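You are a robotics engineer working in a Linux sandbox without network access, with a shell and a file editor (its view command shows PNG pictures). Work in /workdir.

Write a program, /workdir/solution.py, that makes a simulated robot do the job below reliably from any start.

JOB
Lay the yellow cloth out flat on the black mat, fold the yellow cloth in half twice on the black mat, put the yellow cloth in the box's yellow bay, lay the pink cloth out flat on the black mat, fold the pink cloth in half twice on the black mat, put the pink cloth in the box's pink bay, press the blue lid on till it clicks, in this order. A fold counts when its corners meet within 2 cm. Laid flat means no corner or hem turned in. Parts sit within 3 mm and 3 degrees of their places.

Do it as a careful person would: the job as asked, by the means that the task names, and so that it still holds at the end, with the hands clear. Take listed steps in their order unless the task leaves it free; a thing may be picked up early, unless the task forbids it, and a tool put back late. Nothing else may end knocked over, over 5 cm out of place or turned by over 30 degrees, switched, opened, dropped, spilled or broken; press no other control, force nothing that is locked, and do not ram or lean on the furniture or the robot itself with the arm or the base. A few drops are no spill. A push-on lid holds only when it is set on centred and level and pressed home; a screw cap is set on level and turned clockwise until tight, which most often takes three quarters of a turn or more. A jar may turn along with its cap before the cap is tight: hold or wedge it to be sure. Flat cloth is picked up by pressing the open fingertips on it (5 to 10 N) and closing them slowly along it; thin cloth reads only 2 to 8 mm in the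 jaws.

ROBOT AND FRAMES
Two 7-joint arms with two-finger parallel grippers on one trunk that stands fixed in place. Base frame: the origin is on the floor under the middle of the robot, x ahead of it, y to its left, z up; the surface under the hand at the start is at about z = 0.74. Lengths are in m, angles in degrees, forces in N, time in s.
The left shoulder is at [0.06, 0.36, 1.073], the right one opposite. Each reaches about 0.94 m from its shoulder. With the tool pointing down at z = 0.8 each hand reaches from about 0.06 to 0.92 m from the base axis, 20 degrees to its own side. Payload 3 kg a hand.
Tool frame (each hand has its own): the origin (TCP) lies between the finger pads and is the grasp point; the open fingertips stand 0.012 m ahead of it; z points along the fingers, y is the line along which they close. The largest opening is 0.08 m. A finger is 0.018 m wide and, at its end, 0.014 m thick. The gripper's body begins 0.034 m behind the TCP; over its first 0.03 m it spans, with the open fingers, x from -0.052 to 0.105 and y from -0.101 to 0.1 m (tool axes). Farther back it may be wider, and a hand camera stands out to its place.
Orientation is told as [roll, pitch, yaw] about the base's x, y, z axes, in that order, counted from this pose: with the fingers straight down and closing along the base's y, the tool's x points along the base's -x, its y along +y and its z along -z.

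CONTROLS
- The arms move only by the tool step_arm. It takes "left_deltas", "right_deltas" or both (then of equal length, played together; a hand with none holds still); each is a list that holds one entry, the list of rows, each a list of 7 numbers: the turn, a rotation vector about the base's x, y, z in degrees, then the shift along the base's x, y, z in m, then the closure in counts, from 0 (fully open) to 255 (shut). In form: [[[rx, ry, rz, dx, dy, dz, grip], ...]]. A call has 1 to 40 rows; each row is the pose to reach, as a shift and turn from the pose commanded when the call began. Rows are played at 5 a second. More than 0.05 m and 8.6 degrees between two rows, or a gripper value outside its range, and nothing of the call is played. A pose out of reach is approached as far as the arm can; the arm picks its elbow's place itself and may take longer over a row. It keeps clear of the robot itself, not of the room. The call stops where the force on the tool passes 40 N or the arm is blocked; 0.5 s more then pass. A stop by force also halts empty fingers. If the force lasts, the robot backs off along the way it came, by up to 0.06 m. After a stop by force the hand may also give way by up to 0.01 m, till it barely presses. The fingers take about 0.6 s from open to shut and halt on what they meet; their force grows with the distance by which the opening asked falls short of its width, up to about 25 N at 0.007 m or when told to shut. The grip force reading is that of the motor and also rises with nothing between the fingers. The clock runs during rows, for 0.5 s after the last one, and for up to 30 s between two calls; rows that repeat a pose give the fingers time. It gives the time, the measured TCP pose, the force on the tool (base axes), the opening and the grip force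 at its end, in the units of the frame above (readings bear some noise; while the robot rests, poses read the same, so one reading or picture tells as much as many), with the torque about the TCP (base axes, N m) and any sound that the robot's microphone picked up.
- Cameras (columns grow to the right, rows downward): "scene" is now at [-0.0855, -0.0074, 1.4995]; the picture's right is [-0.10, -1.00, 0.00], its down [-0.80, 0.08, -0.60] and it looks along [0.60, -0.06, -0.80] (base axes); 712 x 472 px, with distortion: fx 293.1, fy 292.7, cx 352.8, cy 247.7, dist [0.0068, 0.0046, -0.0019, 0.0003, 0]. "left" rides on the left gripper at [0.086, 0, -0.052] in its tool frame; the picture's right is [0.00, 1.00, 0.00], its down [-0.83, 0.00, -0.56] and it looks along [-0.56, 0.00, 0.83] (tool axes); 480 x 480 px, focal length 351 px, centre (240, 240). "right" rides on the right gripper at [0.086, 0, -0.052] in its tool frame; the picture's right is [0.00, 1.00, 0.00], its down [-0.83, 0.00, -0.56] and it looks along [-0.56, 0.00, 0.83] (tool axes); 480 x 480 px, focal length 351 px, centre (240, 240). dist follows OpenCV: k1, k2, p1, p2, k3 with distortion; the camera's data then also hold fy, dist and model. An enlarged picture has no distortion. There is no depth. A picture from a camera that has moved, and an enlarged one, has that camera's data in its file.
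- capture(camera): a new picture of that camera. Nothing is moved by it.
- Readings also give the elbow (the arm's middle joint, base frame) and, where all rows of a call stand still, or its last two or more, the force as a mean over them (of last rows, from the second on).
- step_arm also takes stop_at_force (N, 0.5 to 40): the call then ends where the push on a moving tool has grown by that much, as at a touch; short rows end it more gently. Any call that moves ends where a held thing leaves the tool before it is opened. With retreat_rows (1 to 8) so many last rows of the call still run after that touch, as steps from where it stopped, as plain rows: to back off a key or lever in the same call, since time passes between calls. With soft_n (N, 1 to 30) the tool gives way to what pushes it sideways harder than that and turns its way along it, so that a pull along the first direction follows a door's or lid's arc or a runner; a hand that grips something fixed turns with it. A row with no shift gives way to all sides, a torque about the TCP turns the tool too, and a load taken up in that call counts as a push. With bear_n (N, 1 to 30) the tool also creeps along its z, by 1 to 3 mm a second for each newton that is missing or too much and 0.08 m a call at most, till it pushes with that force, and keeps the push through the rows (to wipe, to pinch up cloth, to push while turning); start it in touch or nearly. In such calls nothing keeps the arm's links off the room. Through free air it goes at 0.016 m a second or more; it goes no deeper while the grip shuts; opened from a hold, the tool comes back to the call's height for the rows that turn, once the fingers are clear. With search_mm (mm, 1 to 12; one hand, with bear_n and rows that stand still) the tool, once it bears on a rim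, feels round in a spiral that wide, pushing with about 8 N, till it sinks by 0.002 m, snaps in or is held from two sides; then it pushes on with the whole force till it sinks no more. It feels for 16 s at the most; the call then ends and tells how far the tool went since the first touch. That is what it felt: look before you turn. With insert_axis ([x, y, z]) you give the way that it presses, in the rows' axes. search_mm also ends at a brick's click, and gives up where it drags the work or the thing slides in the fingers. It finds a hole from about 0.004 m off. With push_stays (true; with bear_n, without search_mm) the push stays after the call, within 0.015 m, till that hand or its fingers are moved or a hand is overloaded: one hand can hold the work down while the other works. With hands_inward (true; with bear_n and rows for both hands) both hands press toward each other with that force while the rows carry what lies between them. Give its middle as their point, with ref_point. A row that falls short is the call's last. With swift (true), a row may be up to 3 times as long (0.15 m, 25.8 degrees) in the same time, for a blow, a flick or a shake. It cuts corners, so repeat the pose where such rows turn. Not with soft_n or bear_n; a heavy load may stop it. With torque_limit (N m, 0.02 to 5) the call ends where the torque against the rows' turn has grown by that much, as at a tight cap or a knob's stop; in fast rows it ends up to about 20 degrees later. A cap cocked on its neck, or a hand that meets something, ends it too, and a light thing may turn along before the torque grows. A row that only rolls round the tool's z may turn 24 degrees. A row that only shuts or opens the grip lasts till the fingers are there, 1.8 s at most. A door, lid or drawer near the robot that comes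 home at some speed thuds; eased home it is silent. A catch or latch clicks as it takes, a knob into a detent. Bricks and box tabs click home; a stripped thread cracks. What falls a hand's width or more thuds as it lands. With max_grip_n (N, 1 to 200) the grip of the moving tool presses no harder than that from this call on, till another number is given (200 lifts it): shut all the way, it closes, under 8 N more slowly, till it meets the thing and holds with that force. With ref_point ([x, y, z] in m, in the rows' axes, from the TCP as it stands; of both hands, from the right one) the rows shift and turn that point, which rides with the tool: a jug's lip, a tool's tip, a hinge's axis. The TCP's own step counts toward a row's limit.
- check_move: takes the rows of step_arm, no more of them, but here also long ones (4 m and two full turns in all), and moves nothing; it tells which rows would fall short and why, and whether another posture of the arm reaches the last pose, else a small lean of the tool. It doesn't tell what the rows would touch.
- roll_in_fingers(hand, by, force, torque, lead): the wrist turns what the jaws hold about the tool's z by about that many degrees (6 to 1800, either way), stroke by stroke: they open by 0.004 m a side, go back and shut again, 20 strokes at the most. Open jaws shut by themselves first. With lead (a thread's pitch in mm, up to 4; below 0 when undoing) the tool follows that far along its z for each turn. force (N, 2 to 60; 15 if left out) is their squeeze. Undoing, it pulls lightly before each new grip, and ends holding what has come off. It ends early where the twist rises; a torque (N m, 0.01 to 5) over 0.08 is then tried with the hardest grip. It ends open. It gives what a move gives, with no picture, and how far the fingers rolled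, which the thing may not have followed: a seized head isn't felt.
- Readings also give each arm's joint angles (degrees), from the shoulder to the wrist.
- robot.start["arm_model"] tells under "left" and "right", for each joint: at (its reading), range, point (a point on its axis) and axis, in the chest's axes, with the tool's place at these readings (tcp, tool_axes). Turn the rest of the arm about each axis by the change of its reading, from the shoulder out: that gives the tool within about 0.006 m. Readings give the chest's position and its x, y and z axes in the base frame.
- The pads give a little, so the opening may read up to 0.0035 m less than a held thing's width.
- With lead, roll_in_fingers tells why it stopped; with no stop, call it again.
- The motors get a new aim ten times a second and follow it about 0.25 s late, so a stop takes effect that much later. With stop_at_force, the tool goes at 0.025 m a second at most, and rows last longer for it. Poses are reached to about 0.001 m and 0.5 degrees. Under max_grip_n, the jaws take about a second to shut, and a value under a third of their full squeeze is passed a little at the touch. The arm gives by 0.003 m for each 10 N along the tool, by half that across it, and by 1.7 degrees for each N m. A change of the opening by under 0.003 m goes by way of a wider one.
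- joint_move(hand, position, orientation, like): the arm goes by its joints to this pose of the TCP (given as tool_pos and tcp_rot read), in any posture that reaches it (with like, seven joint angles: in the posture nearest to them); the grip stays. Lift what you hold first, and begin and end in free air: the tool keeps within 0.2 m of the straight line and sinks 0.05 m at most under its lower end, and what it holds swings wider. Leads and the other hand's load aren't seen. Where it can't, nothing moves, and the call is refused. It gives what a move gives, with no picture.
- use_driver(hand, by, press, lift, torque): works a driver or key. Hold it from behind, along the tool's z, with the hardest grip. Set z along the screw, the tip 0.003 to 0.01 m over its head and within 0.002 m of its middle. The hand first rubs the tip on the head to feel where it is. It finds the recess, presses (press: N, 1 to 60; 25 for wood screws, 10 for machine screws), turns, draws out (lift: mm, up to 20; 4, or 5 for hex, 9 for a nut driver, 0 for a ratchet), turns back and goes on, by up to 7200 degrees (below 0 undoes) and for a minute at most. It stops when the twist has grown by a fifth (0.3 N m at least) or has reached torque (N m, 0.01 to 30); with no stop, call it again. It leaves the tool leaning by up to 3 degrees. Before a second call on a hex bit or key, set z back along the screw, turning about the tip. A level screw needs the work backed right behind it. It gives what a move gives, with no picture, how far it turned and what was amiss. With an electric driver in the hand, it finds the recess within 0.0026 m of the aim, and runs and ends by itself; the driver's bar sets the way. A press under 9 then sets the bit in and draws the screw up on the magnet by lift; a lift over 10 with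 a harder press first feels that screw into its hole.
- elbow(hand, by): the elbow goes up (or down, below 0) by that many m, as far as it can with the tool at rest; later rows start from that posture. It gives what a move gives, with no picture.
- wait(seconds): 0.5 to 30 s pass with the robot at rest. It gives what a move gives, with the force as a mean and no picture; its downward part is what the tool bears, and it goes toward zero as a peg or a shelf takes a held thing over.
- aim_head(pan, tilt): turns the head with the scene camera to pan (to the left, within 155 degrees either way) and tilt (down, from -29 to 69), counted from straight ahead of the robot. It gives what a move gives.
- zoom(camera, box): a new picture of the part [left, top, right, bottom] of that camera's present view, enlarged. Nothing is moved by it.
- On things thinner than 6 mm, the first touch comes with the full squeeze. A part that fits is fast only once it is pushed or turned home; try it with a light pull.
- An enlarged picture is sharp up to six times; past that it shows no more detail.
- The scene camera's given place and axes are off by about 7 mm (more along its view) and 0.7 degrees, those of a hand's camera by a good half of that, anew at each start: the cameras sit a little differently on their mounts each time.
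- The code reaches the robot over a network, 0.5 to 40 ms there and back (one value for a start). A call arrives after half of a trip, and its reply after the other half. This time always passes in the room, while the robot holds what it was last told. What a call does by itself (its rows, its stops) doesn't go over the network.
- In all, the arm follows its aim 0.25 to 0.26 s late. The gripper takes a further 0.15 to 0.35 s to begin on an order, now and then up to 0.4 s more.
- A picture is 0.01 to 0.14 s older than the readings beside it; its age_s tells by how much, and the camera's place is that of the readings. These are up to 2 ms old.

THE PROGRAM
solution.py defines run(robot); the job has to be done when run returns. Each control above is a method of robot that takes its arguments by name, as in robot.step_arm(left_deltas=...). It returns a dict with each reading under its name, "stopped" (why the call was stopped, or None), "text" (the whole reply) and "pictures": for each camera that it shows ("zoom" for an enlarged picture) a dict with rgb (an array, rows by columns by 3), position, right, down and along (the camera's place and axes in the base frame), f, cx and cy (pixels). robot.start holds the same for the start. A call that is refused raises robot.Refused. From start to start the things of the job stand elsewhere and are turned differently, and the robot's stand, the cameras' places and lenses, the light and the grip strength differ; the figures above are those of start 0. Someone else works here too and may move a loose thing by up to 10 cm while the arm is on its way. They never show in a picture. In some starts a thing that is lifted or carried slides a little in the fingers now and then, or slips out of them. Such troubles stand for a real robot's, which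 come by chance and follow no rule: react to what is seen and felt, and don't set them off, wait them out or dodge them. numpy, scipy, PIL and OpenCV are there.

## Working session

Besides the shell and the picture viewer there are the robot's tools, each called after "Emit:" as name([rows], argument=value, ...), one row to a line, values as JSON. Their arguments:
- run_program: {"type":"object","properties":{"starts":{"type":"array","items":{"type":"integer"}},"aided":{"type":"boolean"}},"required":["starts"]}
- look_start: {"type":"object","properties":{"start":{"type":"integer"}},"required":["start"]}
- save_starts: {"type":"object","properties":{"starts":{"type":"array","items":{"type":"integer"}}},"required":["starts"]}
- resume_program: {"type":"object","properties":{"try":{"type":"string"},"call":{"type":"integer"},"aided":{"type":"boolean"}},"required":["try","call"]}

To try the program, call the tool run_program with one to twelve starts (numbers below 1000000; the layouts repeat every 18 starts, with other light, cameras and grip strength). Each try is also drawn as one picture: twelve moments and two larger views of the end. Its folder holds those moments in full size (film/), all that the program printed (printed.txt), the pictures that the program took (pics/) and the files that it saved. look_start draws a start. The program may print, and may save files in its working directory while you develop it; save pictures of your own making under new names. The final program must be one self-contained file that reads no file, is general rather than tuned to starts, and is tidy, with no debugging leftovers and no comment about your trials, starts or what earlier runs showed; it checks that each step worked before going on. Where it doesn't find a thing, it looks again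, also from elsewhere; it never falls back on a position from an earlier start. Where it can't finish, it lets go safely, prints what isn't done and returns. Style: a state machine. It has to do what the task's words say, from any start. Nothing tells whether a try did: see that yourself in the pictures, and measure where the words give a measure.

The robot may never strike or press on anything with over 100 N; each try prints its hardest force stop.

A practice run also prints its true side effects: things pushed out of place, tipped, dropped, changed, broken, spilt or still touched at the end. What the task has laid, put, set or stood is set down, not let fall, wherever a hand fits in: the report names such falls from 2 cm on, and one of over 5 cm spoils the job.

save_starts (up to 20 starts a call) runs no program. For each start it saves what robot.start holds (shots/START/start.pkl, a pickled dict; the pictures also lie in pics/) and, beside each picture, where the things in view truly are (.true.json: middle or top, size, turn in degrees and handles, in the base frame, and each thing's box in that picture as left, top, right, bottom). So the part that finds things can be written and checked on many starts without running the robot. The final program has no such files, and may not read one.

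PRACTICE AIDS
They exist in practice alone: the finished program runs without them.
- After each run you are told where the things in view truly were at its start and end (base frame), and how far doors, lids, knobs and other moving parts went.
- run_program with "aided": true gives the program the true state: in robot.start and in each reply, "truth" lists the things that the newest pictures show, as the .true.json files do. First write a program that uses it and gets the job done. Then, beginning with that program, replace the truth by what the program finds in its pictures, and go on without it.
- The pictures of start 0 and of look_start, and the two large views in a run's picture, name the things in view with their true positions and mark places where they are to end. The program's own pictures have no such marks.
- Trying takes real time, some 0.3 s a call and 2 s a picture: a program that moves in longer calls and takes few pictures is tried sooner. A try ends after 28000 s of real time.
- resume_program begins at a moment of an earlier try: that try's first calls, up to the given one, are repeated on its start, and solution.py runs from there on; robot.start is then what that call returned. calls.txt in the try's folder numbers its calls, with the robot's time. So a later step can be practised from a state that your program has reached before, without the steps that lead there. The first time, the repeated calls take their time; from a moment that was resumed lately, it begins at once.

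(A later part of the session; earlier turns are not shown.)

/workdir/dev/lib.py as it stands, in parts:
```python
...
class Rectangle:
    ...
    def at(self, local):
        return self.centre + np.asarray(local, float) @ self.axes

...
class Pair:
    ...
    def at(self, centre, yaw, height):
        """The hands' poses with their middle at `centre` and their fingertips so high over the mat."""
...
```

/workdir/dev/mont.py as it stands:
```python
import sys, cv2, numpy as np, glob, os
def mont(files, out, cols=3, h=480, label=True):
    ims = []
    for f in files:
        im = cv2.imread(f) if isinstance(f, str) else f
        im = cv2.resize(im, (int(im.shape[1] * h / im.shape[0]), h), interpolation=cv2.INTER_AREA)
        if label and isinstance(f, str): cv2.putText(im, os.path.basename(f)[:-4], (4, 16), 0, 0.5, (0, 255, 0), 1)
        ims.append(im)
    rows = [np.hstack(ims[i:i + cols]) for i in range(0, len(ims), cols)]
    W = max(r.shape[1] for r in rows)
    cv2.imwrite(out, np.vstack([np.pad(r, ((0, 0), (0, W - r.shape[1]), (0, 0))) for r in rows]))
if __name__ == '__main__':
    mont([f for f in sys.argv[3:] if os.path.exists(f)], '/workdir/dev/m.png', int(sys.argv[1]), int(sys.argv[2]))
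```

```bash
cd /workdir/dev; cat > log.sh <<'EOF'
#!/bin/bash
grep -v '^   \. \|^saved\|RESTORE\|^ *\.$\|^ *$\|^spot\|^calib\|^outline\|^span\|^lifted\|^widths+\|^lies_at' $1/printed.txt | sed -E 's/STATE flatten [0-9]+ t/F/; s/STATE //; s/ +area 0\.0([0-9]{3}) \[([0-9. ]+)\] yaw.*fill ([0-9.]+) at.*/a\1/; s/flat\? stray, sides, skew/f?/; s/widths/w/; s/0\.00?//g' | cut -c1-${2:-70} | tr '\n' ';' | tr -s ' ' | cut -c1-${3:-5000}; echo
grep 'STOP\|out of reach' $1/printed.txt | grep -v 'as much as\|has grown\|passed its limit at [1-6] N\|passed its limit at 1.5' | sed 's/the readings are.*//; s/approached as far as the arm can//; s/g[0-9]* //g; s/stopped in//; s/the force on the tool passed its limit//' | cut -c1-230 | head -${4:-6}
EOF
./log.sh ../runs/075_start18; ./log.sh ../runs/075_start22
```

```text
survey 1 t 0;begin_cloth 1 t 13;F 19; drag 2;w [101];F 47;a241; spread 3;w [65, 4];F 79;a192; spread 4;w [127, 99];F 109;a213; spread 5;w [72, 43];F 142;a184; drag 6;w [112];F 170;a183; spread 7;w [9, 114];F 204;a152; drag 8;w [107];F 234;a185; spread 9;w [127, 116];F 266;a168; drag 10;w [26];F 299;a256; spread 11;w [47, ];w [27];F 341;a317; spread 12;w [34, 112];F 376;a482; slide 13;F 392;a512; slide 14;F 407;a540; slide 15;F 425;a571; f? 127 [0.2541, 0.2361, 0.2115, 0.2391] 281 [0.73, 5, 0.93, 0.15]; spread 16;w [26, 28];F 457;a545; slide 17;F 475;a614; f? 106 [0.2365, 0.244, 0.2375, 0.2507] 128 [0.69, 0.8, 2, 0.83];ear [0.5684, 0.1403] 102; sweep 18;F 492;a614; f? 112 [0.241, 0.2475, 0.2373, 0.251] 73 [0.94, 0.72, 2, 0.77];ear [0.301, -934] 76; sweep 19;F 508;a620; f? 108 [0.244, 0.2503, 0.2406, 0.2519] 23 [0.94, 0.8, 3, 0.85]; spread 20;w [3, 98];F 542;a501; slide 21;F 560;a504; spread 22;w [27, 27];F 589;a562; f? 123 [0.2552, 0.2143, 0.2505, 0.2087] 101 [, 0.94,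 0.95, 4]; slide 23;F 605;a651; f? 129 [0.239, 0.255, 0.2548, 0.2516] 129 [0.95, 0.94, 0.96, 5];ear [0.5671, -0.1055] 111; sweep 24;F 622;a652; f? 44 [0.2488, 0.2557, 0.2547, 0.2504] 61 [0.95, 0.92, 0.95, 0.94]; flat 25;fold_once 1 t 624;w [24, 26];check_strip 1 t 649;a315;fold_again 1 t 653;bared [1, 03] -1.0;bared [47, 84] -3.2;bared [76, 134] -5.0;w [101, 31];cusp 0.1042;check_packet 1 t 700;a203;F 703; drag 27;w [];w [25];F 743;a249; spread 28;w [24, 9];F 775;a390; spread 29;w [32, 23];F 809;a552; f? 168 [0.2502, 0.207, 0.2521, 0.1995] 88 [8, 0.92, 0.89, 0.54]; slide 30;F 827;a649; f? 45 [0.2487, 0.2501, 0.2564, 0.2509] 92 [0.91, 0.94, 0.93, 0.96]; flat 31;fold_once 2 t 831;w [24, 27];check_strip 2 t 858;a329;F 861; spread 32;w [28, 27];F 892;a529; slide 33;F 912;a652; f? 41 [0.2505, 0.2492, 0.2555, 0.252] 1 [0.94, 0.9, 0.92, 0.96]; flat 34;fold_once 3 t 917;w [, 26];fold_once: the cloth's middle was not pinched up;F 939;a609; f? 63 [0.2514, 0.2426, 0.2543, 0.2245] 87 [0.94, 0.94, 0.93, 0.96]; slide 35;F 954;a647; f? 59 [0.2514, 0.2534, 0.256, 0.2525] 86 [0.95, 0.93, 0.92, 0.96]; flat 36;fold_once 4 t 956;w [29, 25];check_strip 3 t 980;a314;fold_again 2 t 984;bared [13, 09] 3.0;bared [71, 43] 2.9;bared [15, 115] 3.4;bared [89, 41] 4.4;bared [175, 128] 4.3;bared [91, 28] 5.6;fold_again: the strip's lower hem does not come free;check_strip 4 t 1040;a310;fold_again 3 t 1042;bared [189, 144] 2.3;bared [94, 39] 3.0;bared [138, 98] 2.0;bared [91, 38] 3.0;bared [168, 125] 2.2;bared [95, 48] 2.5;fold_again: the strip's lower hem does not come free;check_strip 5 t 1098;a310;fold_again 4 t 1101;bared [165, 129] 2.2;bared [91, 42] 3.1;bared [144, 124] 1.4;bared [9, 52] 2.9;bared [142, 121] 1.4;bared [74, 4] 2.6;fold_again: the strip's lower hem does not come free;check_strip 6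 t 1157;a312;F 1160; spread 40;w [103, 112];F 1192;a361; spread 41;w [, 26];w [28];F 1232;a302; spread 42;w [113, 122];F 1264;a382; spread 43;w [34, 24];F 1298;a469; spread 44;w [31, 26];F 1330;MISHAP sim time cap;

   . t=77.7 r159 L [0.323, 0.13, 0.765] [-16, 0, -90] F[0, 0, 2] w0.0358 R [0.323, -0.085, 0.764] [16, 0, 91] F[1, 0, 1] w0.0320  STOP: row 1 (right hand):  at 40 N (
   . t=140.8 r291 L [0.323, 0.134, 0.763] [-16, 0, -90] F[0, -2, 3] w0.0304 R [0.326, -0.093, 0.764] [16, 0, 90] F[-1, 0, 4] w0.0364  STOP: row 1 (left hand):  at 40 N (
   . t=264.5 r571 L [0.321, 0.118, 0.764] [-16, 2, -84] F[3, 2, 8] w0.0306 R [0.322, -0.075, 0.761] [8, 14, 32] F[0, 1, 0] w0.0363  STOP: row 1 (left hand):  at 41 N (
   . t=538.3 r1316 L [0.322, 0.142, 0.761] [-17, 0, -90] F[-1, 0, 5] w0.0029 R [0.324, -0.1, 0.761] [17, 0, 90] F[0, 1, 1] w0.0077  STOP: row 10 (left hand):  at 40 N (
survey 1 t 0;begin_cloth 1 t 13;F 21; drag 2;w [75];F 48;a291; spread 3;w [33, ];w [25];F 91;a307; spread 4;w [03, 26];w [01];flatten: a pinch came up empty;F 121;a312; spread 5;w [152, 107];w [4];F 164;a273; spread 6;w [48, 27];F 199;a296; spread 7;w [24, 3];F 231;a540; slide 8;F 247;a641; f? 119 [0.238, 0.2555, 0.2542, 0.2552] 23 [5, 0.96, 0.97, 0.95];ear [0.7735, 0.2024] 83; sweep 9;F 262;a640; f? 124 [0.2392, 0.2539, 0.254, 0.2547] 14 [6, 0.96, 0.97, 0.95];ear [0.7742, 0.2045] 89; sweep 10;F 279;a639; f? 124 [0.236, 0.2528, 0.2535, 0.2541] 31 [5, 0.97, 0.97, 0.96]; spread 11;w [26, 3];F 307;a538; slide 12;F 324;a555; f? 104 [0.2531, 0.2141, 0.2442, 0.216] 124 [0.65, 2, 0.96, 0.65]; slide 13;F 340;a551; f? 107 [0.2563, 0.2133, 0.2456, 0.215] 72 [0.82, 3, 0.96, 0.85]; spread 14;w [76, 8];F 369;a485; slide 15;F 387;a538; slide 16;F 404;a543; spread 17;w [84, 7];F 434;a486; slide 18;F 452;a533; slide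 19;F 468;a544; slide 20;F 484;a567; f? 141 [0.2492, 0.2049, 0.2414, 0.2358] 124 [0.77, 3, 0.95, 0.39]; spread 21;w [2, 37];F 513;a566; f? 165 [0.2482, 0.2116, 0.24, 0.2206] 55 [0.75, 2, 0.74, 0.87]; slide 22;F 529;a636; f? 149 [0.2504, 0.2327, 0.2511, 0.2479] 92 [0.83, 4, 0.95, 0.92];ear [0.5086, 0.1908] 147; sweep 23;F 545;a636; f? 87 [0.2497, 0.2439, 0.2496, 0.2467] 37 [0.82, 0.81, 0.94, 0.9];ear [0.5096, 0.1895] 76; sweep 24;F 560;a632; f? 88 [0.25, 0.2436, 0.2469, 0.2474] 61 [0.88, 0.8, 0.95, 0.91]; spread 25;w [105, 28];F 592;a545; slide 26;F 609;a539; spread 27;w [11, 114];F 637;a550; f? 103 [0.2431, 0.2024, 0.258, 0.2159] 16 [0.15, 3, 0.13, 0.95]; slide 28;F 656;a650; f? 64 [0.2535, 0.2487, 0.256, 0.2507] 35 [0.82, 0.97, 0.95, 0.94]; flat 29;fold_once 1 t 658;w [26, 24];check_strip 1 t 682;a325;fold_again 1 t 685;bared [09, 23] -0.6;bared [45, 79] -1.8;bared [61, 94] -1.8;bared [65, 99] -1.9;bared [77, 112] -2.0;w [49, 96];cusp 0.4208;check_packet 1 t 749;a161;stow 1 t 752;scooped 24;check_bay 1 t 785;bay 0.9791 [np.float64(-7985419275827382)];begin_cloth 1 t 790;F 796; drag 35;w [141];F 824;a162; spread 36;w [16, 28];F 858;a243; spread 37;w [25, 64];F 890;a463; spread 38;w [25, 31];F 919;a508; spread 39;w [24, 99];F 950;a459; spread 40;w [28, 31];F 983;a574; f? 211 [0.2547, 0.2184, 0.2424, 0.2015] 141 [0.6, 0.95, 0.76, 0.84]; slide 41;F 1000;a631; f? 69 [0.2421, 0.2523, 0.2487, 0.2468] [0.95, 0.97, 0.77, 0.36];ear [0.7595, -646] 95; slide 42;F 1016;a639; f? 68 [0.2425, 0.2537, 0.2528, 0.2489] 31 [0.95, 0.97, 0.82, 0.26];ear [0.739, -657] 76; slide 43;F 1031;a643; f? 73 [0.2422, 0.2531, 0.2534, 0.2493] 2 [0.95, 0.96, 0.81, 0.35];ear [0.7144, -739] 76; spread 44;w [26, 24];F 1061;a540; slide 45;F 1078;a649; f? 42 [0.2555, 0.2532, 0.2517, 0.2485] 5 [0.96, 0.97, 0.89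, 0.91]; flat 46;fold_once 1 t 1080;w [27, ];fold_once: the cloth's middle was not pinched up;F 1101;a610; f? 43 [0.2527, 0.2278, 0.253, 0.2424] 7 [0.89, 0.95, 0.91, 0.93]; slide 47;F 1119;a650; f? 39 [0.2522, 0.2533, 0.2544, 0.2502] 52 [0.96, 0.95, 0.89, 0.87]; flat 48;fold_once 2 t 1122;w [29, 26];check_strip 1 t 1148;a314;fold_again 1 t 1152;bared [11, 07] -2.5;bared [55, 5] -2.5;bared [59, 56] -2.6;bared [61, 59] -2.8;bared [72, 62] -2.2;bared [9, 81] -2.2;w [39, 3];cusp 917;check_packet 1 t 1226;a167;F 1229; drag 50;w [63];F 1256;a126; drag 51;w [28];F 1289;a251; spread 52;w [32, 35];F 1320;MISHAP sim time cap;

   . t=137.9 r242 L [0.694, 0.22, 0.754] [0, 0, -114] F[1, 0, 1] w0.0271 R [0.601, 0.089, 0.757] [0, 0, 46] F[0, 0, 2] w0.0196 {'bear_n': 5, 'max_grip_n': 9.0} STOP: row 1 (left hand):  at 40 N (
   . t=1027.3 r2518 L [0.508, 0.183, 0.76] [14, 0, -90] F[0, 1, 1] w0.0000 R [0.51, -0.041, 0.759] [-15, 0, 90] F[-1, 0, 2] w0.0000 {'bear_n': 4} STOP: row 2 (left hand):  at 40 N (
```

```bash
cd /workdir/dev; rm -f m.png; python3 mont.py 8 250 $(ls -tr ../runs/075_start18/*.jpg | grep -v _hem | head -40)
```

```text
(no output)
```

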